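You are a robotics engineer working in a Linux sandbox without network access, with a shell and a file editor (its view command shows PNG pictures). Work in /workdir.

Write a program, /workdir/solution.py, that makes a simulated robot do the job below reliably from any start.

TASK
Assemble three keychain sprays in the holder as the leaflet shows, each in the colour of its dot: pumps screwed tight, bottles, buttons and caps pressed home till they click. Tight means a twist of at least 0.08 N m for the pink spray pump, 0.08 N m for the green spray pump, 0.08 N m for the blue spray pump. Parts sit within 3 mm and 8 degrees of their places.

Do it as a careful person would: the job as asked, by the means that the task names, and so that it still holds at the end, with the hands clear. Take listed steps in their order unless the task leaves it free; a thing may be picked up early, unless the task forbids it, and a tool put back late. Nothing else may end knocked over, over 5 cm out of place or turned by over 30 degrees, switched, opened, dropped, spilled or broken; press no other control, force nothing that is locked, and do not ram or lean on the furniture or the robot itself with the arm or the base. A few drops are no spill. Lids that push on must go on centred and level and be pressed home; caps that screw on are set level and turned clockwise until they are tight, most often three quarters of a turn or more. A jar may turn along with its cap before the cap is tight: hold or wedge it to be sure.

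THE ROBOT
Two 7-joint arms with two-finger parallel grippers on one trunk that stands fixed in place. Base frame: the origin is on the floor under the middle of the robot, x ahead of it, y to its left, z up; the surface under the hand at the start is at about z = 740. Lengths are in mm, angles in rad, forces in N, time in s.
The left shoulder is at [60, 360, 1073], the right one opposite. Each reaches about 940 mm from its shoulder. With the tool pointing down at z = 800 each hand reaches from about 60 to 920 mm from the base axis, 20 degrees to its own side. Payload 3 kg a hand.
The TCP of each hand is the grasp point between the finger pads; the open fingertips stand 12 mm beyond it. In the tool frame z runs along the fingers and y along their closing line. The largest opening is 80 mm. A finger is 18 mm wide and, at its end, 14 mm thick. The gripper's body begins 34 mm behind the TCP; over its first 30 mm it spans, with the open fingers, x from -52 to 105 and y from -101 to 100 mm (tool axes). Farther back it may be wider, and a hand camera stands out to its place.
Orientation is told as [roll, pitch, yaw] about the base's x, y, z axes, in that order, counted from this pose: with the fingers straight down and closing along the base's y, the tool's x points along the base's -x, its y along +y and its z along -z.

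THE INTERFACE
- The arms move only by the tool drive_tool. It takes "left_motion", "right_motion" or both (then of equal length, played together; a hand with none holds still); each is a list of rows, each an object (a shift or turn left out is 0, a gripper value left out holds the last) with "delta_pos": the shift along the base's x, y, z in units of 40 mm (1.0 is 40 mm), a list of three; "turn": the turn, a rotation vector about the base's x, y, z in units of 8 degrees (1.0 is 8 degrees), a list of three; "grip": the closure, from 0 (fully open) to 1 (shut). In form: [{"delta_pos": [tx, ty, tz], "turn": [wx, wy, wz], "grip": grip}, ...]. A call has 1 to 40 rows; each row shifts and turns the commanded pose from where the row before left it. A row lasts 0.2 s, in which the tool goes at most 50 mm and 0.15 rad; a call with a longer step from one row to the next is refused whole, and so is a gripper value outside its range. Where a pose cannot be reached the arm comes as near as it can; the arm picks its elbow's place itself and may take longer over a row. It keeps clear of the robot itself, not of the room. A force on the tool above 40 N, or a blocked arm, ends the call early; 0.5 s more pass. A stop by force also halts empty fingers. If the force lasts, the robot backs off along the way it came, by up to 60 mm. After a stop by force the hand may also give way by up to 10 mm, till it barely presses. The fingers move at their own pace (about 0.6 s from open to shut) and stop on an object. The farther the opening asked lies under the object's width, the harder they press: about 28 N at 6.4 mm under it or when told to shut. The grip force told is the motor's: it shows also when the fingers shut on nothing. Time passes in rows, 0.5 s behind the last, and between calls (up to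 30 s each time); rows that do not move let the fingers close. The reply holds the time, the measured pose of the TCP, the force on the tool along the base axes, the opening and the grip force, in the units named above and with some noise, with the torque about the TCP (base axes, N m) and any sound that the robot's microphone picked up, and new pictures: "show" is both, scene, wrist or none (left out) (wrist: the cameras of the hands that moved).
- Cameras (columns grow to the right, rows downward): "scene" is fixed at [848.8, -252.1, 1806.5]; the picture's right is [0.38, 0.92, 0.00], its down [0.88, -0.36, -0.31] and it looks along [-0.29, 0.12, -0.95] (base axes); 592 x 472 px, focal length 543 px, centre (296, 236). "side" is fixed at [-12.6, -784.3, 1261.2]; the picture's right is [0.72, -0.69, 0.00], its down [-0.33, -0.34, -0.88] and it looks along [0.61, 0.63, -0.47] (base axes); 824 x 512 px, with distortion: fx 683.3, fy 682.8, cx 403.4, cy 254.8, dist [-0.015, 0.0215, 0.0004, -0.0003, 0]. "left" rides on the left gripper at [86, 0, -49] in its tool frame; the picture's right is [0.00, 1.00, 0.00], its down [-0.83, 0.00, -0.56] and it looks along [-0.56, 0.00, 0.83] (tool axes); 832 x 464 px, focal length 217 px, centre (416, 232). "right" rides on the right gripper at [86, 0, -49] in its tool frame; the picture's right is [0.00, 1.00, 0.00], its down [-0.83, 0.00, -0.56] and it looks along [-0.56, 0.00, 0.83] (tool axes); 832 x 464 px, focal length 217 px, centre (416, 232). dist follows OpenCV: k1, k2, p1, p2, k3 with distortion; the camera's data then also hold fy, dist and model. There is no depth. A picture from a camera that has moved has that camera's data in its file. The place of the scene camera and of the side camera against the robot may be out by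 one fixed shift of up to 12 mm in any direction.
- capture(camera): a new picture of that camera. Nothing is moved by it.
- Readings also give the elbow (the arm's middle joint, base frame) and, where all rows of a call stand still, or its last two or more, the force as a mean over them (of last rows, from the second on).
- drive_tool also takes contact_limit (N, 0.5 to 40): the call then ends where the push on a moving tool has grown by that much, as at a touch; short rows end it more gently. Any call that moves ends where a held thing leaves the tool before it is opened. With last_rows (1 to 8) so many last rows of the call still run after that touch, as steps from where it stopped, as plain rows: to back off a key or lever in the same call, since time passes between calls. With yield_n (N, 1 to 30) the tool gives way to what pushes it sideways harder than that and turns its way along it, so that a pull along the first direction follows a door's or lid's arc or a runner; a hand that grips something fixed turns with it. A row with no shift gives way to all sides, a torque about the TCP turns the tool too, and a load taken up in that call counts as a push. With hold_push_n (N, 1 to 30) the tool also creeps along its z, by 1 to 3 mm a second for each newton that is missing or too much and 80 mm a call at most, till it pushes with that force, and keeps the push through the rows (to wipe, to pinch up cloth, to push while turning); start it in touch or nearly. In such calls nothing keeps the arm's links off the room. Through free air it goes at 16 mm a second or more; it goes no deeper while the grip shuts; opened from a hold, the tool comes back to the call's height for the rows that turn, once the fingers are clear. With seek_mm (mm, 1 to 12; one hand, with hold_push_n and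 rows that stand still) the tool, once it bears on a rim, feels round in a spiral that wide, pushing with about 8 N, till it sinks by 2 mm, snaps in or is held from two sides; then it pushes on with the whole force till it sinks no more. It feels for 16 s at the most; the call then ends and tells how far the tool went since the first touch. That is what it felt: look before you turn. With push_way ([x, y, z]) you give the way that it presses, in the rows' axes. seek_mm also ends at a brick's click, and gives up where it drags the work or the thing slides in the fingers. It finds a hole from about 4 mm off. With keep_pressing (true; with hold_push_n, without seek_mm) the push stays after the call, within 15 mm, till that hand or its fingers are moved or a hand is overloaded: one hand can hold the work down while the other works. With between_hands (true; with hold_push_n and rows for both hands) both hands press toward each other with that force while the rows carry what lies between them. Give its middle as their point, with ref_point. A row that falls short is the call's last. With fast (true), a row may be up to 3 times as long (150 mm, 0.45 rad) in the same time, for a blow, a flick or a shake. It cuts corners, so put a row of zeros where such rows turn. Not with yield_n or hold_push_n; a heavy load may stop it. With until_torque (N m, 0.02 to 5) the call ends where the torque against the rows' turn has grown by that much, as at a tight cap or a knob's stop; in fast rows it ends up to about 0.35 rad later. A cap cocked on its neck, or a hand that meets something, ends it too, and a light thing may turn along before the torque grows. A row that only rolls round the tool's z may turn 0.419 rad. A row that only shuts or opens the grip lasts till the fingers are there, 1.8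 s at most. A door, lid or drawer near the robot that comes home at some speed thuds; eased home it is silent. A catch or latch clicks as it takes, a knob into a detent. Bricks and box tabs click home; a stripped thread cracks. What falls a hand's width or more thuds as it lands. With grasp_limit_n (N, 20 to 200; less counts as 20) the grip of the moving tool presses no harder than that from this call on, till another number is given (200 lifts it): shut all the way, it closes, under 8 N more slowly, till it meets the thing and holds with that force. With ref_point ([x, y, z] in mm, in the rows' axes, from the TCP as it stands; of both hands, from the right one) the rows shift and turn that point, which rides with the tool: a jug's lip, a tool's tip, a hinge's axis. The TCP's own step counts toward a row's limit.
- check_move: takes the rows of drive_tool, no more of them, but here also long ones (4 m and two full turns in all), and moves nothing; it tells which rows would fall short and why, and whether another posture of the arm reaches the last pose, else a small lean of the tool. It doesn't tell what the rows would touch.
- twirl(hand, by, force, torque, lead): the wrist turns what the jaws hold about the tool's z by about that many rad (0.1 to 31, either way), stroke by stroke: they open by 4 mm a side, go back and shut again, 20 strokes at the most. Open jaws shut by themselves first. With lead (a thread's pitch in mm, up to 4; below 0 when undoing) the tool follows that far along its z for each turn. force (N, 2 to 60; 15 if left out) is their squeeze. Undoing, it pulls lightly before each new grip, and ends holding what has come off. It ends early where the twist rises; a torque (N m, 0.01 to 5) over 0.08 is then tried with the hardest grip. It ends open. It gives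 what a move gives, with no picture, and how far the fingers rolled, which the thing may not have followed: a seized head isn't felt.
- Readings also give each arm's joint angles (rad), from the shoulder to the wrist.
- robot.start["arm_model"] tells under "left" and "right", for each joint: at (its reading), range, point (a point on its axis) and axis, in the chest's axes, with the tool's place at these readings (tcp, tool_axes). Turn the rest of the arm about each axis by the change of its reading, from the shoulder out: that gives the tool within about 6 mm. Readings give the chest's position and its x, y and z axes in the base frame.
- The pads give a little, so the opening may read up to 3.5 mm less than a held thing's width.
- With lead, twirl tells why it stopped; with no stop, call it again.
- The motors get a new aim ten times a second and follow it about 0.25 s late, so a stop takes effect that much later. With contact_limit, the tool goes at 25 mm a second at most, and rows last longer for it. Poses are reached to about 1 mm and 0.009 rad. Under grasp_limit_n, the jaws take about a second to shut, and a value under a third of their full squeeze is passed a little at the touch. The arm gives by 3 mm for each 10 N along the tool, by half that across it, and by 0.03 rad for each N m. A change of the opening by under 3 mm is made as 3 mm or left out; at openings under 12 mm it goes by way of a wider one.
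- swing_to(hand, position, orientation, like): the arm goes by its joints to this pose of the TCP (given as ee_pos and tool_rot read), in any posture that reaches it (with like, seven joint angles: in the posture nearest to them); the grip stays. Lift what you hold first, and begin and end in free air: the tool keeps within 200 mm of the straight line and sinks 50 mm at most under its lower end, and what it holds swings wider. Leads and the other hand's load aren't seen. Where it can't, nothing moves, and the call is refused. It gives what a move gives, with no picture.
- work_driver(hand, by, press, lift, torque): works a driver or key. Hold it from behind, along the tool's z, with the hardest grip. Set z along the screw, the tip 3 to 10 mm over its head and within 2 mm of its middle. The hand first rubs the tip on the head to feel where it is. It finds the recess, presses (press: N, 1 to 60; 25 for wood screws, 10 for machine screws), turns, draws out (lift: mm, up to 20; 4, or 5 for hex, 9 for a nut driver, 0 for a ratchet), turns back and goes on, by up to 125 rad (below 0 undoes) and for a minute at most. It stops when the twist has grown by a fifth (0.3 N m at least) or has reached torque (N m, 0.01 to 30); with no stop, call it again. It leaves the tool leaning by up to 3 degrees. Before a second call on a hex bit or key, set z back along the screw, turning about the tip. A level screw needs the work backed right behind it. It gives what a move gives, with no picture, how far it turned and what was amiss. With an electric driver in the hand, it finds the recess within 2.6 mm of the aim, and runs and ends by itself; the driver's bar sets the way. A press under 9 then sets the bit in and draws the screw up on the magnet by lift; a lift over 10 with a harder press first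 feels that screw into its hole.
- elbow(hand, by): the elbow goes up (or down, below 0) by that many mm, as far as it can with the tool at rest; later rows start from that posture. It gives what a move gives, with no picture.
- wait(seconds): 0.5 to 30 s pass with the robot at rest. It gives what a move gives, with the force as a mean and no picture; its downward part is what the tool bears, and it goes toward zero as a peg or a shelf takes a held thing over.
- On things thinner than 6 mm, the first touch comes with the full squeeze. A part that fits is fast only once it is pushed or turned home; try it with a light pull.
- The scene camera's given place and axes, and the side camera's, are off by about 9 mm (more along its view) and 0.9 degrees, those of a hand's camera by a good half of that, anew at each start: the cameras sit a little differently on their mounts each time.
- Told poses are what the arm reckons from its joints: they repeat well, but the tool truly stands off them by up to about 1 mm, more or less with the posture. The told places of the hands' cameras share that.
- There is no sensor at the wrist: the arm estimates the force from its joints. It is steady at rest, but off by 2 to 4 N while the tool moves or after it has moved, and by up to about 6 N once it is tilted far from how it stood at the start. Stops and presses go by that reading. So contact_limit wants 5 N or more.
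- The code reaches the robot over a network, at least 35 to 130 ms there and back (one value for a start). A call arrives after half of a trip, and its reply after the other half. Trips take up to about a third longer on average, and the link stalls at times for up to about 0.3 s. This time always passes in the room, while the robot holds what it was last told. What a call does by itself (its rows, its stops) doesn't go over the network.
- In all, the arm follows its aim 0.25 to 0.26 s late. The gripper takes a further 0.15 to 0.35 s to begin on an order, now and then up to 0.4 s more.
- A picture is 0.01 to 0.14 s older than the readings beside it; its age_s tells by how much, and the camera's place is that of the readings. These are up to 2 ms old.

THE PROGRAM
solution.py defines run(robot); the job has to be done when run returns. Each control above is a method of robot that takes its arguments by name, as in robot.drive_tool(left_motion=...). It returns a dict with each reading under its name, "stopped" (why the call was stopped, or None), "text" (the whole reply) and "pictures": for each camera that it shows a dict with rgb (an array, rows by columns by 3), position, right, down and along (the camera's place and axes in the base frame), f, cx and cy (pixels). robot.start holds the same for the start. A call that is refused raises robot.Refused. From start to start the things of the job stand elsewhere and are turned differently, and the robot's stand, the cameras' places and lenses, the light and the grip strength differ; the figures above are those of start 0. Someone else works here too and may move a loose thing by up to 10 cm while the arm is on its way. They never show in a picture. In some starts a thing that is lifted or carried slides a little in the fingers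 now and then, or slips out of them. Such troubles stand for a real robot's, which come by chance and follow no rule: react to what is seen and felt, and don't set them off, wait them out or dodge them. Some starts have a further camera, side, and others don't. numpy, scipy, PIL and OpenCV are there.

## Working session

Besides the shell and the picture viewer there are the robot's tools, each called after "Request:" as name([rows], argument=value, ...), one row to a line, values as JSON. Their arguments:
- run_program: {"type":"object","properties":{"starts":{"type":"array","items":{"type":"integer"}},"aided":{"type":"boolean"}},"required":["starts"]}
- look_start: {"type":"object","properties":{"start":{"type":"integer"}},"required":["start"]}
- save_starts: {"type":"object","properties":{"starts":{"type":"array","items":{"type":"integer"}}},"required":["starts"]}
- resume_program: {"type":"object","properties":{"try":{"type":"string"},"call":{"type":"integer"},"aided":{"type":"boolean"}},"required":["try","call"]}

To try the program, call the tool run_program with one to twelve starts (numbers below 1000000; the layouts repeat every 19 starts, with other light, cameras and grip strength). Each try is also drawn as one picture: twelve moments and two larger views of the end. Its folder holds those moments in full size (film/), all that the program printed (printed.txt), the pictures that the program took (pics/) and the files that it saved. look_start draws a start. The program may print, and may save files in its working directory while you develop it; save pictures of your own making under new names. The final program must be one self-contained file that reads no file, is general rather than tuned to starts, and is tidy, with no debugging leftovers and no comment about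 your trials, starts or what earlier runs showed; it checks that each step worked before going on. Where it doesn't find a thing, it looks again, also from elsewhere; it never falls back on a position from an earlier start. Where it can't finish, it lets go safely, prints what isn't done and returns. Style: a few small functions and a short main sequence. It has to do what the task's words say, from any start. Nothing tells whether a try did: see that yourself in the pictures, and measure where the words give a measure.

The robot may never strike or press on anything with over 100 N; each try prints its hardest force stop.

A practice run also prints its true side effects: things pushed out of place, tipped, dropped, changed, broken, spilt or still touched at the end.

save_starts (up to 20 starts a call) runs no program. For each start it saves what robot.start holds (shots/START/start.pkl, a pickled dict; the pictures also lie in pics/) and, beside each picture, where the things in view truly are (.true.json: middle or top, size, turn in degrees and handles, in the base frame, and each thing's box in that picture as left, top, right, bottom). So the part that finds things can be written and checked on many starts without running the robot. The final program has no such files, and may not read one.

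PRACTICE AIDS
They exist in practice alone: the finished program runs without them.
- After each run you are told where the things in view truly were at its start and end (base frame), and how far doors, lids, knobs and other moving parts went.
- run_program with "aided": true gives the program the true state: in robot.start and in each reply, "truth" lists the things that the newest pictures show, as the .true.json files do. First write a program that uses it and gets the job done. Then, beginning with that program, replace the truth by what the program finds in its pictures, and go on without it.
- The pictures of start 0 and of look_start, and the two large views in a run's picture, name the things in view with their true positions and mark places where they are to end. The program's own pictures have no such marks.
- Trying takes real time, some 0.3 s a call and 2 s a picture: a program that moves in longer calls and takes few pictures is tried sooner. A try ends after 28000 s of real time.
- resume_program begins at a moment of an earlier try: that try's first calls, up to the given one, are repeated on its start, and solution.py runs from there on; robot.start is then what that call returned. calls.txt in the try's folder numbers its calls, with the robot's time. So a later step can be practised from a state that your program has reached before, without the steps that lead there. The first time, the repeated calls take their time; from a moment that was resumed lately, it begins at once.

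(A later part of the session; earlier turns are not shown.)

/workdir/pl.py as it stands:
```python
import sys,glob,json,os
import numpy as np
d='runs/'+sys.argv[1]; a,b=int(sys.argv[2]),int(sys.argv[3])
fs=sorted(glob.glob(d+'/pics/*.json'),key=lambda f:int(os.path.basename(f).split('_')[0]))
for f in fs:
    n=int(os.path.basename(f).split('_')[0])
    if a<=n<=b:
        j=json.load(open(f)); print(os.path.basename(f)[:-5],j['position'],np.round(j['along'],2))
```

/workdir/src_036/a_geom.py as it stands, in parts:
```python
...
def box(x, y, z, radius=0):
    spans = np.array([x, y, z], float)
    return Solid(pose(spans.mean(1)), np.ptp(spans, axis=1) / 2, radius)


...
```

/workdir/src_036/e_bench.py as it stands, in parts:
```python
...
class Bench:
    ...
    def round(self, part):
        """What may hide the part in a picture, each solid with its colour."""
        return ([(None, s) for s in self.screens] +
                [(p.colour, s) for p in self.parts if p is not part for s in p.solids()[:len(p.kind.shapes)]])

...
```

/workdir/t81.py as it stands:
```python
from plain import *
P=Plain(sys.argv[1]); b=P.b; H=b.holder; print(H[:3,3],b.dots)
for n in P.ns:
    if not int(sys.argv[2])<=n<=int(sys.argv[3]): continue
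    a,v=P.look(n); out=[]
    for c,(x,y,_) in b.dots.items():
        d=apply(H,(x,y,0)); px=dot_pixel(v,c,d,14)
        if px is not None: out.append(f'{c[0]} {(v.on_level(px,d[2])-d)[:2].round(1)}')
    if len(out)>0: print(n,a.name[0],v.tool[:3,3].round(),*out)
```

Request:
save_starts(starts=[222,226,227])

```text
shots/222: start.pkl, pics/000_scene.true.json, pics/000_right.true.json, pics/000_left.true.json, pics/000_side.true.json
shots/226: start.pkl, pics/000_scene.true.json, pics/000_right.true.json, pics/000_left.true.json, pics/000_side.true.json
shots/227: start.pkl, pics/000_scene.true.json, pics/000_right.true.json, pics/000_left.true.json, pics/000_side.true.json
```

```bash
cd /workdir; export OMP_NUM_THREADS=1 OPENBLAS_NUM_THREADS=1; python - <<'E'
L=open('runs/036_start227/calls.txt').read().splitlines(); t0=0
for i,l in enumerate(L):
    t=float(l.split()[1])
    if 362<=i<=410: print(l,round(t-t0,1),end=' | ')
    t0=t
E
echo; python pl.py 036_start227 405 470; python t81.py 036_start226 20 330 | cut -c1-130
```

```text
363 594.4 s drive_tool 1.7 | 364 595.4 s drive_tool 1.0 | 365 596.3 s drive_tool 0.9 | 366 598.6 s swing_to 2.3 | 367 600.7 s swing_to 2.1 | 368 602.4 s swing_to 1.7 | 369 604.0 s swing_to 1.6 | 370 604.0 s capture 0.0 | 371 605.9 s swing_to 1.9 | 372 607.6 s swing_to 1.7 | 373 608.8 s drive_tool 1.2 | 374 608.9 s capture 0.1 | 375 611.3 s swing_to 2.4 | 376 613.6 s swing_to 2.3 | 377 614.9 s swing_to 1.3 | 378 617.0 s drive_tool 2.1 | 379 618.8 s drive_tool 1.8 | 380 636.4 s drive_tool 17.6 | 381 638.2 s drive_tool 1.8 | 382 640.0 s drive_tool 1.8 | 383 640.1 s capture 0.1 | 384 641.3 s drive_tool 1.2 | 385 641.4 s capture 0.1 | 386 643.2 s swing_to 1.8 | 387 645.5 s swing_to 2.3 | 388 647.4 s swing_to 1.9 | 389 649.2 s swing_to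 1.8 | 390 649.3 s capture 0.1 | 391 651.9 s swing_to 2.6 | 392 654.3 s swing_to 2.4 | 393 654.4 s capture 0.1 | 394 655.8 s drive_tool 1.4 | 395 658.3 s swing_to 2.5 | 396 660.7 s swing_to 2.4 | 397 660.9 s capture 0.2 | 398 661.7 s drive_tool 0.8 | 399 664.5 s drive_tool 2.8 | 400 665.7 s drive_tool 1.2 | 401 666.7 s drive_tool 1.0 | 402 670.5 s drive_tool 3.8 | 403 672.4 s swing_to 1.9 | 404 672.5 s capture 0.1 | 405 673.7 s swing_to 1.2 | 406 675.5 s drive_tool 1.8 | 407 678.2 s drive_tool 2.7 | 408 679.2 s drive_tool 1.0 | 409 680.4 s drive_tool 1.2 | 410 680.4 s capture 0.0 | 411 681.3 s swing_to 0.9 | 
405_left [561.5, 95.9, 840.4] [ 0.   -0.98 -0.18]
406_right [475.9, -103.9, 966.6] [ 0.56  0.58 -0.59]
417_right [642.0, -209.3, 915.6] [-0.    0.56 -0.83]
421_left [398.4, -9.5, 879.2] [ 0.78 -0.36 -0.51]
431_right [638.6, -210.1, 858.8] [ 0.01  0.59 -0.81]
433_right [636.9, -212.0, 901.3] [ 0.    0.59 -0.81]
439_left [469.1, 302.6, 862.6] [ 0.56 -0.   -0.83]
442_left [620.9, 357.6, 863.0] [-0.43 -0.36 -0.83]
446_left [468.8, 300.3, 863.1] [ 0.56  0.02 -0.82]
453_left [555.2, 37.3, 937.6] [ 0.57 -0.   -0.82]
459_left [556.5, 39.3, 935.8] [ 0.56 -0.   -0.83]
463_left [556.1, 38.4, 907.4] [ 0.56 -0.   -0.83]
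467_left [469.7, 163.2, 863.4] [ 0.56 -0.   -0.83]
470_left [621.6, 217.5, 863.2] [-0.43 -0.36 -0.83]
[690.79   6.85 767.17] {'blue': (-33, -80, 0), 'green': (-33, 0, 0), 'pink': (-33, 80, 0)}
24 r [ 604. -270.  946.] b [-0.3 -0.3] g [-0.1 -0.1] p [0.1 0.4]
26 r [625.   0. 946.] b [ 0.2 -0.1] g [ 0.2 -0.1] p [ 0.1 -0.2]
28 r [685.  43. 946.] b [-0.2  0.4] g [-0.3  0.3] p [-0.4 -0. ]
34 r [ 763. -248.  946.] b [ 0.2 -0.1] g [ 0. -0.] p [ 0.1 -0.4]
36 r [ 796. -344.  946.] p [-0.6  0.6]
38 r [ 656. -111.  947.] b [ 0.6 -0.2] g [ 0.5 -0.2] p [0.5 0.6]
59 l [828. 267. 806.] b [1.5 4.5] g [1.1 2.2] p [0.9 0.5]
105 l [632. 316. 967.] b [-0.2  0.2] g [-0.   0.1] p [ 0.2 -0. ]
107 l [651.  46. 966.] b [-0.5 -0.6] g [-0.4 -0.4] p [-0.3 -0.2]
109 l [712.   5. 967.] b [-0.3 -0.3] g [ 0.  -0.1] p [ 0.2 -0.3]
114 l [787. 298. 967.] b [ 0.6 -0.3] g [ 0.8 -0.1] p [0.9 0. ]
119 l [681. 158. 968.] b [-0.3  0.6] g [-0.1  0.1] p [ 0.  -0.2]
125 r [ 632. -303.  968.] b [-0.1  0.2] g [-0.2  0.7] p [-0.2  1. ]
127 r [652. -33. 967.] b [ 0.2 -0.1] g [ 0.3 -0.2] p [ 0.2 -0.1]
129 r [711.  10. 967.] b [-0.1  0.2] g [-0.1 -0. ] p [-0.3 -0.1]
134 r [ 791. -282.  968.] b [-0.4 -0.1] g [-0.9 -0.3] p [-0.6 -0.2]
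136 r [ 825. -377.  967.] p [-1.1  0.8]
138 r [ 683. -145.  968.] b [0.4 0.2] g [0.4 0.6] p [0.4 1.2]
146 r [ 830. -249.  811.] g [ 1.5 -2.4] p [ 1.4 -2.9]
151 r [ 728. -269.  808.] b [ 0.7 -0.7]
170 r [ 752. -117.  801.] b [-0.4 -0.2]
177 r [ 731. -155.  801.] g [ 1.5 -1.8] p [ 1.5 -2.8]
203 l [560.  79. 819.] p [4.4 0.5]
206 l [558.  79. 820.] b [ 3.8 -1.5] g [ 3.4 -0.9] p [ 3. -0.]
209 l [561.  78. 819.] p [ 3.8 -0.4]
217 l [690.  85. 827.] b [3.7 1.1] p [ 2.6 -0.1]
223 l [692.  86. 837.] b [3.9 1.3] g [3.  0.3] p [ 2.1 -0.1]
233 l [502. 176. 815.] g [5.8 0.3]
242 l [694.   8. 827.] b [4.7 0.1] g [4.  0.5] p [3.2 1. ]
248 l [695.   8. 834.] b [ 4.8 -0.1] g [4.  0.5] p [3.3 1.1]
252 l [514. 279. 816.] b [3.4 2.3]
255 l [513. 279. 815.] b [ 4.2 -1.1] g [ 3.4 -1.3] p [ 2.8 -1.2]
260 l [496. 279. 813.] p [ 3.4 -1.2]
268 l [694. -73. 827.] b [ 3.6 -0.3] g [ 2.6 -0.1]
275 l [695. -73. 834.] b [ 3.8 -0.1] g [2.9 0.2]
278 l [666. 195. 821.] b [3.6 3.6] g [2.8 1.9] p [2.2 0.4]
281 l [667. 197. 821.] p [3.3 0.5]
296 l [610.  -0. 868.] b [ 4.4 -2.7] g [ 4.  -2.2]
297 r [611. -69. 932.] b [4.3 0.7] g [3.5 0.3]
309 r [693.  87. 866.] b [4.2 0.6] g [3.3 0.3] p [2.4 0.1]
313 l [619. 240. 872.] p [ 2.6 -0.1]
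322 r [693.  87. 812.] b [3.8 1.1] g [2.9 0.2] p [ 2.1 -0.4]
324 r [691.  87. 850.] b [4.1 0.8] g [3.2 0.2] p [ 2.3 -0.2]
```

```bash
cd /workdir; export OMP_NUM_THREADS=1 OPENBLAS_NUM_THREADS=1; python pl.py 036_start226 140 210; python - <<'E'
L=open('runs/036_start226/calls.txt').read().splitlines(); t0=0
for i,l in enumerate(L):
    t=float(l.split()[1])
    if 120<=i<=185: print(l,round(t-t0,1),end=' | ')
    t0=t
E
echo; python pl.py 036_start227 380 404
```

```text
141_right [654.5, -250.2, 860.9] [ 0.56  0.   -0.83]
146_right [916.1, -249.6, 860.5] [-0.56 -0.   -0.83]
151_right [805.9, -265.1, 869.9] [-0.42 -0.03 -0.9 ]
170_right [711.2, -41.5, 849.8] [ 0.28 -0.49 -0.82]
177_right [817.3, -155.2, 850.3] [-0.56 -0.   -0.83]
180_right [781.8, -190.1, 884.4] [-0.07  0.2  -0.98]
203_left [472.0, 78.6, 866.9] [ 0.56  0.   -0.83]
206_left [623.8, 133.6, 867.9] [-0.43 -0.36 -0.83]
209_left [571.0, 164.2, 866.4] [-0.06 -0.56 -0.83]
121 210.4 s swing_to 2.2 | 122 211.6 s swing_to 1.2 | 123 211.7 s capture 0.1 | 124 212.5 s drive_tool 0.8 | 125 215.3 s drive_tool 2.8 | 126 216.5 s drive_tool 1.2 | 127 217.4 s drive_tool 0.9 | 128 222.4 s drive_tool 5.0 | 129 226.2 s drive_tool 3.8 | 130 228.9 s swing_to 2.7 | 131 229.8 s drive_tool 0.9 | 132 231.0 s drive_tool 1.2 | 133 233.4 s drive_tool 2.4 | 134 234.5 s drive_tool 1.1 | 135 235.7 s drive_tool 1.2 | 136 238.6 s swing_to 2.9 | 137 240.9 s swing_to 2.3 | 138 243.3 s swing_to 2.4 | 139 244.7 s drive_tool 1.4 | 140 244.8 s capture 0.1 | 141 246.2 s swing_to 1.4 | 142 248.9 s swing_to 2.7 | 143 251.5 s swing_to 2.6 | 144 254.2 s swing_to 2.7 | 145 255.2 s swing_to 1.0 | 146 255.2 s capture 0.0 | 147 258.9 s drive_tool 3.7 | 148 261.8 s swing_to 2.9 | 149 261.9 s capture 0.1 | 150 262.7 s drive_tool 0.8 | 151 265.5 s drive_tool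 2.8 | 152 267.0 s drive_tool 1.5 | 153 267.7 s drive_tool 0.7 | 154 268.9 s drive_tool 1.2 | 155 269.9 s drive_tool 1.0 | 156 273.6 s drive_tool 3.7 | 157 276.6 s swing_to 3.0 | 158 277.6 s drive_tool 1.0 | 159 278.8 s drive_tool 1.2 | 160 280.7 s drive_tool 1.9 | 161 281.9 s drive_tool 1.2 | 162 282.6 s drive_tool 0.7 | 163 283.8 s drive_tool 1.2 | 164 284.8 s drive_tool 1.0 | 165 287.1 s swing_to 2.3 | 166 289.5 s swing_to 2.4 | 167 291.4 s swing_to 1.9 | 168 293.2 s swing_to 1.8 | 169 293.3 s capture 0.1 | 170 295.9 s swing_to 2.6 | 171 298.3 s swing_to 2.4 | 172 298.3 s capture 0.0 | 173 299.7 s drive_tool 1.4 | 174 301.4 s swing_to 1.7 | 175 301.4 s capture 0.0 | 176 302.3 s drive_tool 0.9 | 177 305.0 s drive_tool 2.7 | 178 306.7 s drive_tool 1.7 | 179 307.4 s drive_tool 0.7 | 180 311.2 s drive_tool 3.8 | 181 312.8 s swing_to 1.6 | 182 312.9 s capture 0.1 | 183 313.9 s swing_to 1.0 | 184 315.0 s drive_tool 1.1 | 185 317.1 s drive_tool 2.1 | 186 318.3 s drive_tool 1.2 | 
380_right [639.0, -128.9, 896.7] [ 0.01  0.59 -0.81]
384_left [388.7, 195.3, 869.8] [ 0.56  0.   -0.83]
388_left [540.9, 251.7, 869.4] [-0.43 -0.36 -0.83]
393_left [446.3, 92.7, 861.3] [ 0.15  0.54 -0.83]
```

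```bash
cd /workdir; python - <<'E'
import cv2,numpy as np,glob
def g(run,n): return cv2.imread(glob.glob(f'runs/{run}/pics/{n:03d}_*.png')[0])
ims=[g('036_start226',n) for n in (170,177,180,203)]
cv2.imwrite('/tmp/a.png',np.vstack([np.hstack(ims[:2]),np.hstack(ims[2:])]))
ims=[g('036_start227',n) for n in (406,417,421,431,433,439)]
cv2.imwrite('/tmp/b.png',np.vstack([np.hstack(ims[:2]),np.hstack(ims[2:4]),np.hstack(ims[4:])]))
E
ls runs/036_start226/pics/*.png | xargs -n1 basename | sort -n | tr '\n' ' ' | cut -c1-900; echo; grep -n capture runs/036_start226/calls.txt | head -45 | cut -d: -f1 | tr '\n' ' '
```

```text
000_left.png 000_right.png 000_scene.png 000_side.png 003_left.png 006_left.png 008_left.png 014_left.png 016_left.png 018_left.png 024_right.png 026_right.png 028_right.png 034_right.png 036_right.png 038_right.png 046_left.png 051_left.png 059_left.png 083_right.png 085_right.png 092_right.png 105_left.png 107_left.png 109_left.png 114_left.png 117_left.png 119_left.png 125_right.png 127_right.png 129_right.png 134_right.png 136_right.png 138_right.png 141_right.png 146_right.png 151_right.png 170_right.png 177_right.png 180_right.png 203_left.png 206_left.png 209_left.png 217_left.png 223_left.png 226_left.png 230_left.png 233_left.png 242_left.png 248_left.png 252_left.png 255_left.png 260_left.png 268_left.png 275_left.png 278_left.png 281_left.png 284_left.png 296_left.png 297_right.png 309_right.png 313_left.png 322_right.png 324_right.png 330_left.png 333_left.png 339_left.png 35

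3 5 7 11 13 15 19 21 23 27 29 31 36 40 46 65 67 73 83 85 87 91 93 95 100 102 104 108 110 112 114 119 123 140 146 149 169 172 175 182 188 191 194 197 205 
```

View /tmp/a.png

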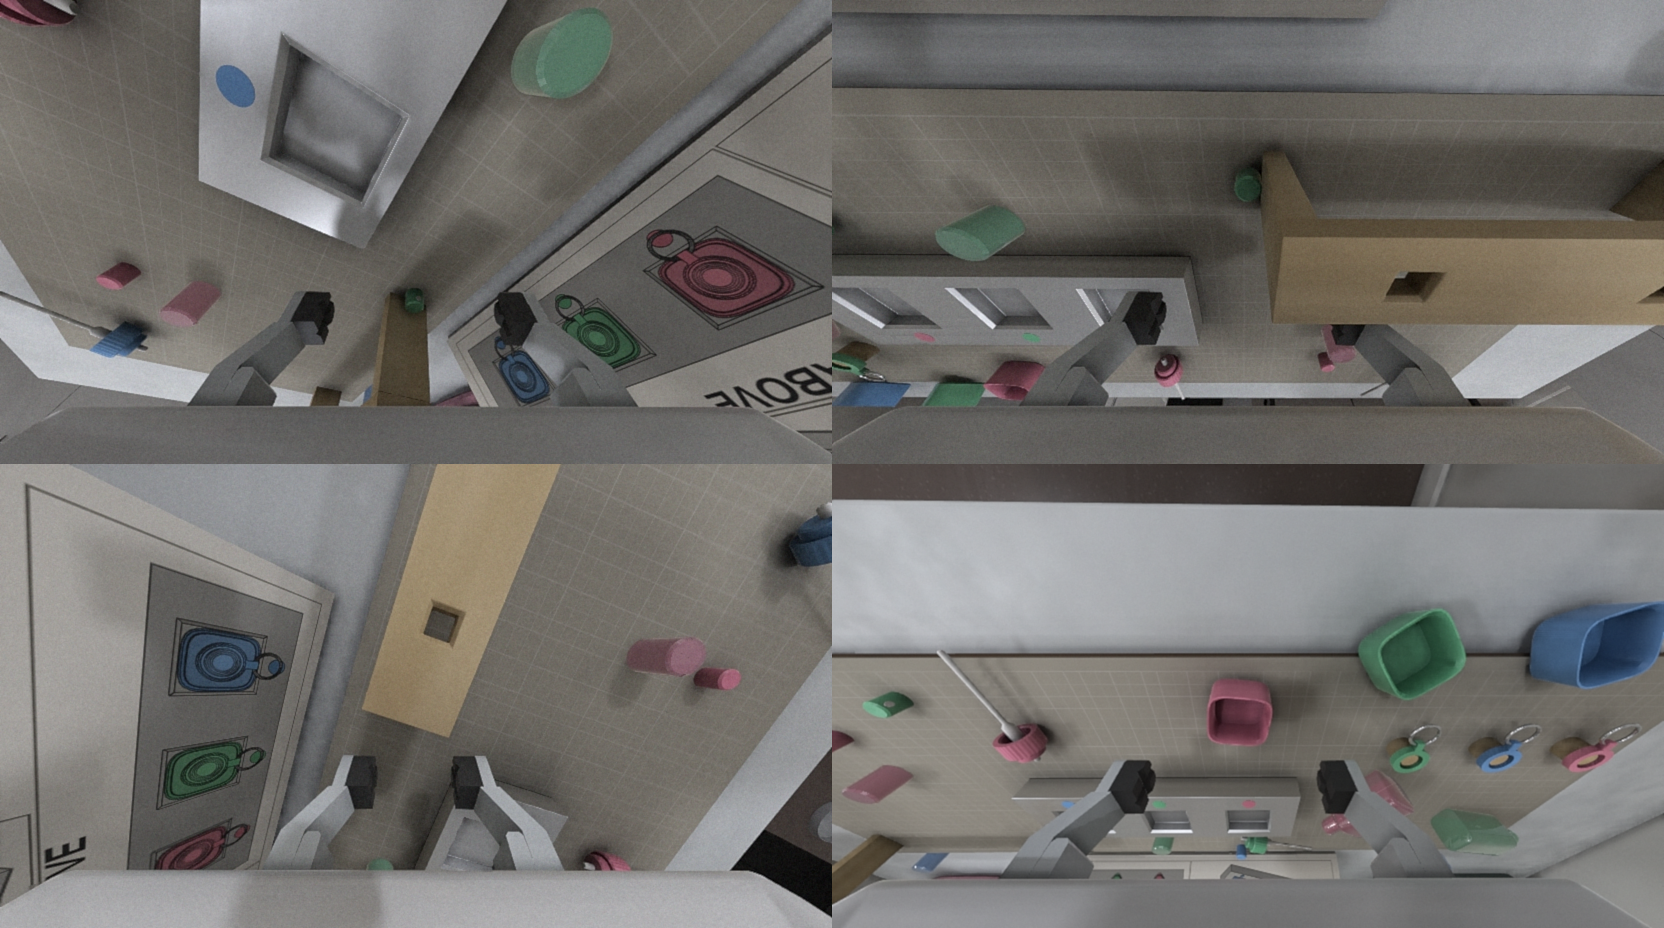

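View /tmp/b.png

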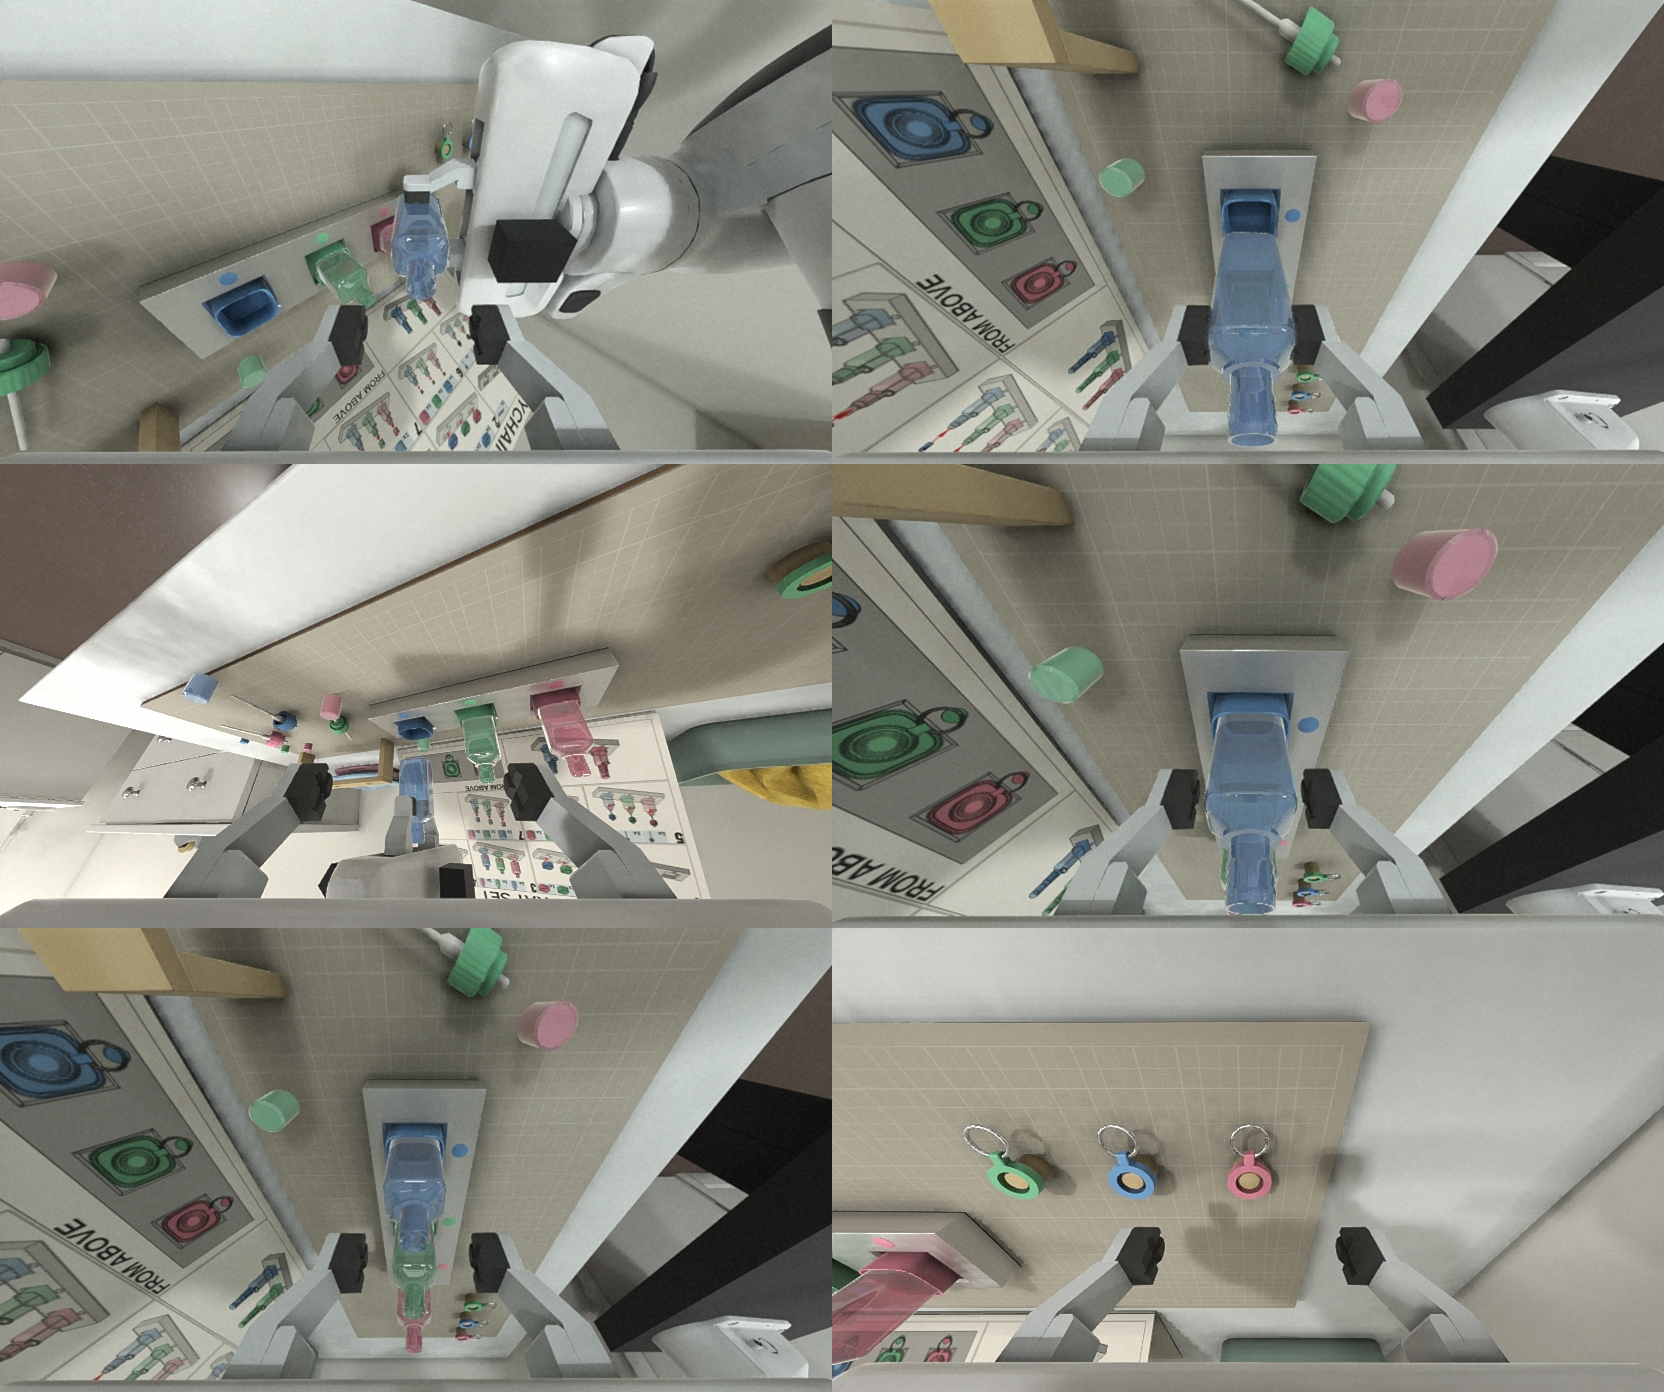

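```bash
cd /workdir; python pl.py 036_start222 640 1120 | awk '{printf "%s | ", $0} NR%2==0{print ""}' | cut -c1-150; sed -n 1,200p src/g_look.py
```

```text
641_right [654.4, -201.3, 867.8] [-0.43  0.02 -0.9 ] | 660_right [478.5, -364.3, 848.0] [-0.43  0.36 -0.83] | 
663_right [331.8, -279.7, 848.1] [ 0.53 -0.19 -0.83] | 667_right [504.6, -339.2, 854.5] [-0.53  0.17 -0.83] | 
680_right [462.3, -96.2, 840.1] [-0.    0.98 -0.19] | 681_left [377.4, 95.5, 951.8] [ 0.56 -0.58 -0.59] | 
693_left [542.6, 172.9, 965.4] [ 0.   -0.56 -0.83] | 718_left [542.8, 173.3, 964.9] [ 0.   -0.56 -0.83] | 
754_left [398.3, 317.1, 1016.2] [ 0.56 -0.   -0.83] | 756_left [418.3, 46.7, 1015.7] [ 0.57 -0.   -0.82] | 
758_left [528.5, -72.9, 1016.2] [ 0.24  0.51 -0.83] | 763_left [727.9, 296.8, 1016.4] [-0.56 -0.   -0.83] | 
765_left [667.9, 477.1, 1016.4] [ 0.05 -0.56 -0.83] | 767_left [498.2, 236.7, 1015.8] [ 0.24 -0.51 -0.82] | 
771_right [397.0, -304.5, 1015.1] [ 0.56 -0.   -0.83] | 773_right [417.0, -35.0, 1015.4] [ 0.56  0.   -0.83] | 
775_right [527.1, 85.6, 1014.8] [ 0.24 -0.51 -0.83] | 779_right [727.6, -284.1, 1015.0] [-0.56 -0.   -0.83] | 
781_right [666.9, -464.5, 1014.4] [ 0.05  0.56 -0.83] | 783_right [497.2, -224.0, 1015.3] [ 0.24  0.51 -0.83] | 
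786_right [499.7, -424.3, 848.2] [ 0.43  0.36 -0.83] | 791_right [647.2, -397.8, 849.5] [-0.53  0.19 -0.83] | 
794_right [651.4, -375.7, 859.6] [-0.56  0.05 -0.83] | 798_left [353.2, 246.4, 1011.9] [ 0.56 -0.   -0.83] | 
800_left [373.5, -22.2, 1011.6] [ 0.56 -0.   -0.83] | 802_left [483.8, -142.8, 1010.7] [ 0.24  0.51 -0.83] | 
807_left [683.5, 227.2, 1011.1] [-0.56 -0.   -0.83] | 809_left [623.2, 407.1, 1011.0] [ 0.05 -0.56 -0.83] | 
811_left [452.4, 166.9, 1011.4] [ 0.24 -0.51 -0.83] | 815_right [351.9, -234.0, 1009.9] [ 0.56 -0.   -0.83] | 
817_right [371.5, 35.8, 1010.1] [ 0.56 -0.   -0.83] | 819_right [481.1, 155.3, 1009.5] [ 0.24 -0.51 -0.83] | 
823_right [681.5, -214.2, 1010.5] [-0.56 -0.   -0.83] | 825_right [622.0, -394.5, 1010.2] [ 0.05  0.56 -0.83] | 
827_right [451.2, -154.7, 1010.0] [ 0.24  0.51 -0.83] | 830_right [500.5, -424.3, 849.7] [ 0.43  0.36 -0.83] | 
835_right [646.5, -397.7, 849.3] [-0.53  0.19 -0.83] | 838_right [651.0, -376.1, 859.3] [-0.56  0.05 -0.83] | 
842_left [373.3, 276.8, 996.7] [ 0.56  0.   -0.83] | 844_left [393.7, 6.8, 996.3] [ 0.56 -0.   -0.83] | 
846_left [503.5, -112.9, 996.1] [ 0.23  0.51 -0.83] | 850_left [702.9, 257.5, 996.2] [-0.56 -0.   -0.83] | 
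852_left [643.3, 437.4, 995.7] [ 0.05 -0.57 -0.82] | 855_left [473.0, 196.9, 996.5] [ 0.24 -0.51 -0.83] | 
859_right [371.5, -263.9, 995.3] [ 0.56 -0.   -0.83] | 861_right [391.1, 6.1, 995.4] [ 0.56 -0.   -0.83] | 
863_right [501.5, 126.5, 994.9] [ 0.24 -0.51 -0.82] | 867_right [701.3, -244.5, 994.7] [-0.56 -0.   -0.83] | 
869_right [641.4, -424.7, 995.0] [ 0.05  0.56 -0.83] | 871_right [471.9, -184.4, 994.9] [ 0.24  0.51 -0.83] | 
874_right [500.2, -423.3, 849.5] [ 0.43  0.36 -0.83] | 879_right [647.2, -398.8, 848.7] [-0.53  0.2  -0.83] | 
882_right [651.5, -374.6, 859.6] [-0.56  0.04 -0.83] | 889_right [627.3, 6.5, 962.6] [-0.57 -0.   -0.82] | 
895_right [627.2, 6.1, 971.4] [-0.56 -0.   -0.83] | 899_right [456.1, 5.1, 937.4] [ 0.56  0.   -0.83] | 
905_right [402.8, -221.8, 848.5] [ 0.56 -0.   -0.83] | 908_right [554.4, -278.3, 849.0] [-0.43  0.36 -0.83] | 
911_right [584.8, -220.4, 855.0] [-0.56 -0.   -0.83] | 925_right [461.8, -96.2, 840.5] [ 0.    0.98 -0.19] | 
926_left [377.4, 96.0, 951.7] [ 0.56 -0.59 -0.58] | 937_left [543.6, 13.2, 964.9] [ 0.   -0.56 -0.83] | 
966_left [541.3, 15.3, 957.4] [-0.   -0.55 -0.83] | 973_left [397.9, 317.8, 1015.8] [ 0.56 -0.   -0.83] | 
975_left [418.0, 47.3, 1016.0] [ 0.56 -0.   -0.83] | 977_left [528.5, -72.6, 1016.4] [ 0.24  0.51 -0.83] | 
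981_left [728.5, 297.1, 1015.7] [-0.57 -0.   -0.82] | 983_left [668.0, 477.0, 1015.6] [ 0.05 -0.56 -0.82] | 
985_left [498.0, 237.0, 1015.9] [ 0.24 -0.51 -0.83] | 989_right [396.9, -304.1, 1014.9] [ 0.56 -0.   -0.83] | 
991_right [416.6, -33.8, 1015.3] [ 0.56 -0.   -0.83] | 993_right [526.6, 85.6, 1015.0] [ 0.24 -0.51 -0.83] | 
997_right [726.3, -284.1, 1015.3] [-0.56  0.   -0.83] | 999_right [667.1, -463.9, 1014.8] [ 0.05  0.56 -0.83] | 
1001_right [496.9, -223.6, 1015.0] [ 0.23  0.51 -0.83] | 1005_left [447.8, 245.3, 849.4] [ 0.56 -0.   -0.83] | 
1008_left [599.7, 300.9, 849.7] [-0.43 -0.36 -0.83] | 1011_left [628.0, 245.2, 855.4] [-0.56  0.01 -0.83] | 
1026_left [463.3, 96.2, 841.1] [-0.   -0.98 -0.19] | 1027_right [376.0, -94.1, 950.9] [ 0.56  0.59 -0.59] | 
1038_right [541.7, 0.5, 963.7] [-0.    0.56 -0.83] | 1044_right [541.9, -0.1, 972.7] [-0.01  0.56 -0.83] | 
1047_right [454.9, 84.4, 937.8] [ 0.56  0.01 -0.83] | 1056_right [455.4, 84.7, 937.4] [ 0.56  0.   -0.83] | 
1065_right [455.4, 85.3, 938.0] [ 0.56  0.   -0.83] | 1074_right [455.1, 84.7, 937.9] [ 0.56  0.   -0.83] | 
1084_right [455.0, 84.9, 937.5] [ 0.56  0.   -0.83] | 1089_right [418.8, -212.2, 848.3] [ 0.53  0.19 -0.83] | 
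1092_right [565.8, -238.3, 848.1] [-0.43  0.36 -0.83] | 1096_right [416.0, -206.8, 856.2] [ 0.54  0.15 -0.83] | 
1103_right [467.8, -117.6, 958.5] [ 0.48  0.29 -0.83] | 1109_right [467.6, -115.9, 967.8] [ 0.49  0.27 -0.83] | 
1112_right [455.1, -73.7, 936.5] [ 0.56 -0.   -0.83] | 1116_right [408.3, -305.7, 858.3] [ 0.56  0.   -0.83] | 
1119_right [560.3, -360.7, 858.3] [-0.43  0.36 -0.83] | 


# ------------------------------------------------------------------ looking closely

def resting(kind, T):
    """The pose, turned about the part's middle, in which it would lie still on a level surface."""
    ways = [spin(z=round(heading(T[2]) / 90) * 90 if kind.square else heading(T[2]))[:3, 0]] * (kind is not COLLAR)
    ways += [(0, 0, 1)] * (kind is not PUMP) + [(0, 0, -1)] * (kind not in (PUMP, BOTTLE))
    up = T[:3, :3] @ max(ways, key=T[2, :3].dot)
    axis = np.cross(up, (0, 0, 1))
    return pose(T[:3, 3], axis / (norm(axis) + 1e-9) * angle(up, (0, 0, 1))) @ shift(*-T[:3, 3]) @ T


def settle(bench, part, views):
    """Fit the part to the views as lying flat on the mat or the table, where it nearly does."""
    kind = part.kind
    if kind in (PUMP, BUTTON, CAP) and abs(part.pose[2, 2]) < 0.8:
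        part.pose = part.pose @ spin(z=heading(part.pose[2]))
    level = resting(kind, part.pose)
    if norm(turn_between(part.pose, level)) < min(12, 4 + 50 / kind.solids[0].half[2]):
        bottom = apply(level, corners(kind.solids[0]))[:, 2].min()
        drop = min([bottom - s.pose[2, 3] - s.half[2] for s in bench.floor], key=abs)
        part.pose = shift(z=-drop * (drop < 3)) @ level
        fit(part, views, bench.round(part), slack=(9, 9, 0.01 if drop < 3 else 9, 0.01, 0.01, 9), reaches=(4, 3))


def viewpoints(arm, part, views):
    """Poses of the tool from which its camera has a close view of the part that is unlike those taken; best first."""
    middle = part.pose[:3, 3]
    points, blockers = apply(part.pose, corners(part.kind.solids[0])[::3]), [s for _, s in arm.bench.round(part)]
    options = []
    for yaw, height, back in product(range(0, 360, 20), (40, 70, 100, 135), (0, 45, -45)):
        tool = shift(*middle) @ spin(z=yaw) @ shift(-back, 0, height + part.kind.width / 2) @ DOWN
        way = (tool @ arm.mount)[:3, 3] - middle
        alike = sum(np.exp(-(angle(way, view.eye - middle) / 50) ** 2) for view in views)
        hidden = in_the_way(points, middle + way, blockers).any(0).mean()
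        options.append((norm(way) / 50 + 3 * alike + 4 * hidden + arm.bother(tool) + (back < 0), tool))
    return [tool for _, tool in sorted(options, key=first)]


def side_views(arm):
    """A picture by the other arm of the held part, from the side on which a swivel in the fingers shows; or none."""
    other, lower_end, views = arm.bench.other(arm), apply(arm.tool @ inv(arm.hold), (0, 0, -20)), []
    yaws = [heading(arm.tool[:3, 1]) + side + aside for aside in (25, -25, 0) for side in (0, 180)]
    tools = [pose(lower_end, (0, 0, yaw)) @ shift(-back, 0, height) @ spin(y=-lean) @ DOWN
             for back, height, lean in ((170, 45, 25), (200, 70, 25), (250, 70, 0)) for yaw in yaws]
    with suppress(NoWay):
        views.append(view_from(other, sorted(tools, key=lambda tool: other.side * (lower_end - tool[:3, 3])[1] > 20)))
    other.park()
    return views


def is_there(bench, part, views):
    """Whether the part's colour shows where the views see the inside of its main piece."""
    points, blockers = apply(part.pose, 0.75 * corners(part.kind.solids[0])), [s for _, s in bench.round(part)]
    labels = np.concatenate([view.labels_at(view.project(points))[view.sees(points, blockers)] for view in views])
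    return len(labels) < 10 or np.mean(labels == COLOURS.index(part.colour)) > 0.55


def clings(arm, part):
    """Whether a seated bottle fails to show midway between the open fingers."""
    found = Part(part.kind, part.colour, part.pose)
    share = fit(found, [arm.look()], arm.bench.round(part), slack=(1, 1, 0.5, 3, 3, 1))
    return share < 0.3 or abs(apply(inv(arm.tool) @ found.pose, part.kind.solids[1].pose[:3, 3])[1]) > 3.5


def aligned(bench, part, view):
    """The part's pose, shifted across a view till it matches that one picture."""
    others, part, view = bench.round(part), Part(part.kind, part.colour, part.pose), copy(view)
    view.hand = []
    fit(part, [view], others, slack=(1, 1, 0.1, 0.1, 0.1, 0.1), axes=view.camera[:3, :3], reaches=(3, 3))
    return part.pose


def hollow(bench, part, views):
    """How sure the views are (-1 to 1) that a cup's open end is where its pose has it, and not at its other end."""
    end, hole, lip = part.kind.mouth
    ring = spin(z=np.arange(0, 360, 30))[:, :3, 0]
    ring /= np.abs(ring).max(1, keepdims=True) ** (0.8 * part.kind.square)
    total = weight = 0
    for view, sign in product(views, (1, -1)):
        T = aligned(bench, part, view)
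        points = apply(T, np.array([ring * r + (0, 0, sign * end) for r in (lip, hole, 0.65 * hole, 0.3 * hole)]))
        facing = np.cos(np.radians(angle(view.eye - points[0].mean(0), sign * end * T[:3, 2])))
        if facing > 0.4 and view.sees(points.reshape(-1, 3), [s for _, s in bench.round(part)]).all():
            light = np.log(view.sample(view.project(points)).mean(-1) + 8)
            darker = (np.quantile(light[0], 0.3) - np.quantile(light[1:], 0.12)) / 0.13
            uneven = np.ptp(np.quantile(light[1:], (0.1, 0.9))) / 0.065     # a cap is too clear to be dark inside
            total += sign * facing * np.clip((uneven if part.kind is CAP else darker) - 1, -1, 1)
            weight += facing
    return total / (weight + 0.5)


def nozzle(bench, part, view):
    """How far from its x a button's pale nozzle shows in a view, and how well the view faces it (0 if hidden)."""
    T = aligned(bench, part, view)
    turns = heading(apply(inv(T), view.eye)) + np.arange(-70, 71, 2)
    rich = view.richness(apply(T @ spin(z=turns), [(6.7, 0, z) for z in np.arange(-5, 3.5, 0.75)]), part.colour)
    rich = ndimage.uniform_filter(np.clip(rich / np.quantile(rich, 0.7), 0, 1), 3)
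    paler = rich[:, 1:-6] - rich[:, 6:-1]
    paler = paler[:, np.argmax(np.maximum(paler - 0.5 * paler.max(), 0).sum(0))]
    spots = ndimage.label(paler > 0.5 * paler.max())[0]
    spot = spots == spots[np.argmax(paler)]
    turn = np.average(turns[spot], weights=np.clip(paler[spot] / paler.max() - 0.5, 1e-9, 0.25))
    return turn, (paler.max() > 0.5 and not spot[[0, -1]].any()) * np.cos(np.radians(turn - turns.mean()))


def key_ring(part, view):
    """How far from its x a collar's tab and bright wire ring show in a view."""
    turns, rim = np.arange(-180, 180), spin(z=np.arange(-140, 141, 10))[:, :3, 0]

    def colours(points):
        return view.sample(view.project(apply(part.pose @ spin(z=turns), points)))

    rings = []
    for sag in range(-4, 5):
        inner, wire, outer = [np.log(colours(rim * radius + (28, 0, sag)).min(-1) + 8) for radius in (8, 10, 12)]
        rings.append(np.clip(np.minimum(wire - inner, wire - outer) / 0.25, -0.3, 1).mean(1))
    strips = np.array([colours([(x, y, 2) for x in (14, 16, 18)]).mean(1) @ TINTS[part.colour]
                       for y in (-4.5, -1.5, 1.5, 4.5)])
    tab = (strips[1:3].min(0) - strips[[0, 3]].mean(0)) / max(strips.max(), 1)
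    return turns[np.argmax(np.max(rings, axis=0) + 0.7 * tab)]


def locate(bench, part, views):
    """Fit the part to close views, and tell whether it is there."""
    middle, starts = part.pose[:3, 3], [part.pose]
    if part.kind in (BUTTON, CAP):
        starts += [shift(*middle)] + [pose(middle, (0, 0, yaw)) @ spin(y=90) for yaw in range(0, 180, 30)]
    share, part.pose = max([match(part, T, views, bench.round(part)) for T in starts], key=first)
    settle(bench, part, views)
    return share > 0.4 and is_there(bench, part, views)


def orient(arm, part, views):
    """Settle which end of a cup is its top, and where an upright button's nozzle points; tell whether that is sure.

    A standing cap is taken to be the right way up; if it is not, that is felt when it is fitted.
    """
    bench = arm.bench
    while part.kind.mouth:
        sure = part.pose[2, 2] if part.kind is CAP and abs(part.pose[2, 2]) > 0.7 else hollow(bench, part, views)
        part.pose = part.pose @ spin(x=180 * (sure < 0))
        if abs(sure) > 0.4:
            if part.kind is not BUTTON or part.pose[2, 2] < 0.7:
                break
            turn, seen = max((nozzle(bench, part, view) for view in views), key=itemgetter(1))
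            if seen:
                part.pose = part.pose @ spin(z=turn)
                break
        if len(views) == 7:
            return part.kind is CAP
        views.append(view_from(arm, viewpoints(arm, part, views)))
        if not locate(bench, part, views):
            raise Trouble(f'the {part} has been moved')
    return True


def inspect(arm, part):
    """Measure from close by how the part lies, following it if it has been moved, and return the views."""
    bench = arm.bench
    bench.other(arm).park()
    for _ in range(2):
        views = []
        for _ in range(2):
            views.append(view_from(arm, viewpoints(arm, part, views)))
        if locate(bench, part, views):
            return views
        part.pose = None
        search(bench, views)
        if part.pose is None:
            break
    raise Trouble(f'the {part} is not where it was')


def along_tube(T, axis, view):
    """A pump's pose, swivelled about an axis till its tube lies where a view shows it."""
    middle = T[:3, 3]
    poses = pose(middle, np.outer(np.arange(-15, 15.5, 0.5), axis)) @ shift(*-middle) @ T
    scores = tube_scores([(view, [], [])], middle, poses[:, :3, 2])
    return poses[int(np.median(np.flatnonzero(scores > 0.85 * scores.max())))] if scores.max() > 0.3 else T


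def measure_hold(arm, views):
    """Measure how the part sits in the fingers, in which it may have slid or swivelled; tell how far it has moved."""
    kind, tool, others, results = arm.part.kind, arm.tool, arm.bench.round(arm.part), []
    for view in views:
        view.hand = view.hand + moved(tool, fingers(arm.width))
    ray = apply(inv(tool), views[0].eye) - inv(arm.hold)[:3, 3]
    axes = (tool @ spin(y=np.degrees(np.arctan2(ray[0], ray[2]))))[:3, :3]
    for swivel, sunk in product((0, 12, -12, 24, -24), (0, 6)):
        held = Part(kind, arm.part.colour, tool @ shift(z=sunk) @ spin(y=swivel) @ inv(arm.hold))
        share = fit(held, views, others, (4, 0.8, 4 if views[1:] else 0.6, 0.2, 2, 0.2), axes, (9, 7, 5, 3, 3))
        results.append((share - abs(swivel) / 120 - sunk / 60, held.pose))
    share, held.pose = max(results, key=first)
    if share < 0.2:
        raise Trouble(f'the {held} does not show in the hand')
    if kind is PUMP and arm.width > 2 * TUBE:
        for axis, view in zip(tool[:3, :2].T, views):
            held.pose = along_tube(held.pose, axis, view)
```

```bash
cd /workdir; python - <<'E'
import cv2,numpy as np,glob
def g(n,box=(266,130,566,430)):
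    f=glob.glob(f'runs/036_start222/pics/{n:03d}_*.png')[0]; im=cv2.imread(f)[box[1]:box[3],box[0]:box[2]]
    im=cv2.resize(im,(420,420),interpolation=cv2.INTER_CUBIC); cv2.putText(im,f.split('/')[-1],(3,14),0,.5,(0,255,255),1); return im
ns=(667,680,681,693,718,911,925,926,937,966,1038,1103)
ims=[g(n) for n in ns]
cv2.imwrite('/tmp/a.png',np.vstack([np.hstack(ims[i:i+4]) for i in (0,4,8)]))
L=open('runs/036_start222/calls.txt').read().splitlines(); t0=0
for i,l in enumerate(L):
    t=float(l.split()[1])
    if 636<=i<=700: print(l.split()[0],l.split()[3][:5],round(t-t0,1),end=' | ')
    t0=t
E
```

```text
637 swing 1.8 | 638 captu 0.0 | 639 swing 1.0 | 640 drive 1.1 | 641 drive 1.9 | 642 drive 1.7 | 643 drive 16.8 | 644 drive 0.7 | 645 drive 0.8 | 646 drive 1.4 | 647 drive 0.8 | 648 drive 0.7 | 649 drive 1.6 | 650 drive 0.8 | 651 drive 0.7 | 652 drive 1.5 | 653 drive 0.8 | 654 drive 0.7 | 655 drive 1.6 | 656 drive 0.7 | 657 drive 0.8 | 658 drive 1.7 | 659 drive 0.7 | 660 drive 1.0 | 661 drive 1.7 | 662 drive 1.4 | 663 captu 0.0 | 664 swing 1.1 | 665 drive 1.1 | 666 drive 1.8 | 667 drive 1.8 | 668 drive 16.7 | 669 drive 0.8 | 670 drive 0.8 | 671 drive 1.6 | 672 drive 0.7 | 673 drive 0.8 | 674 drive 1.5 | 675 drive 0.7 | 676 drive 0.8 | 677 drive 1.6 | 678 drive 0.8 | 679 drive 0.7 | 680 drive 1.6 | 681 drive 0.8 | 682 drive 0.8 | 683 drive 1.6 | 684 drive 0.7 | 685 drive 1.0 | 686 drive 1.6 | 687 drive 1.4 | 688 swing 1.9 | 689 drive 1.2 | 690 drive 1.1 | 691 drive 2.3 | 692 drive 1.1 | 693 drive 1.0 | 694 swing 1.6 | 695 swing 1.5 | 696 swing 1.7 | 697 drive 1.3 | 698 captu 0.1 | 699 swing 2.6 | 700 captu 0.1 | 701 swing 2.3 | 
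```

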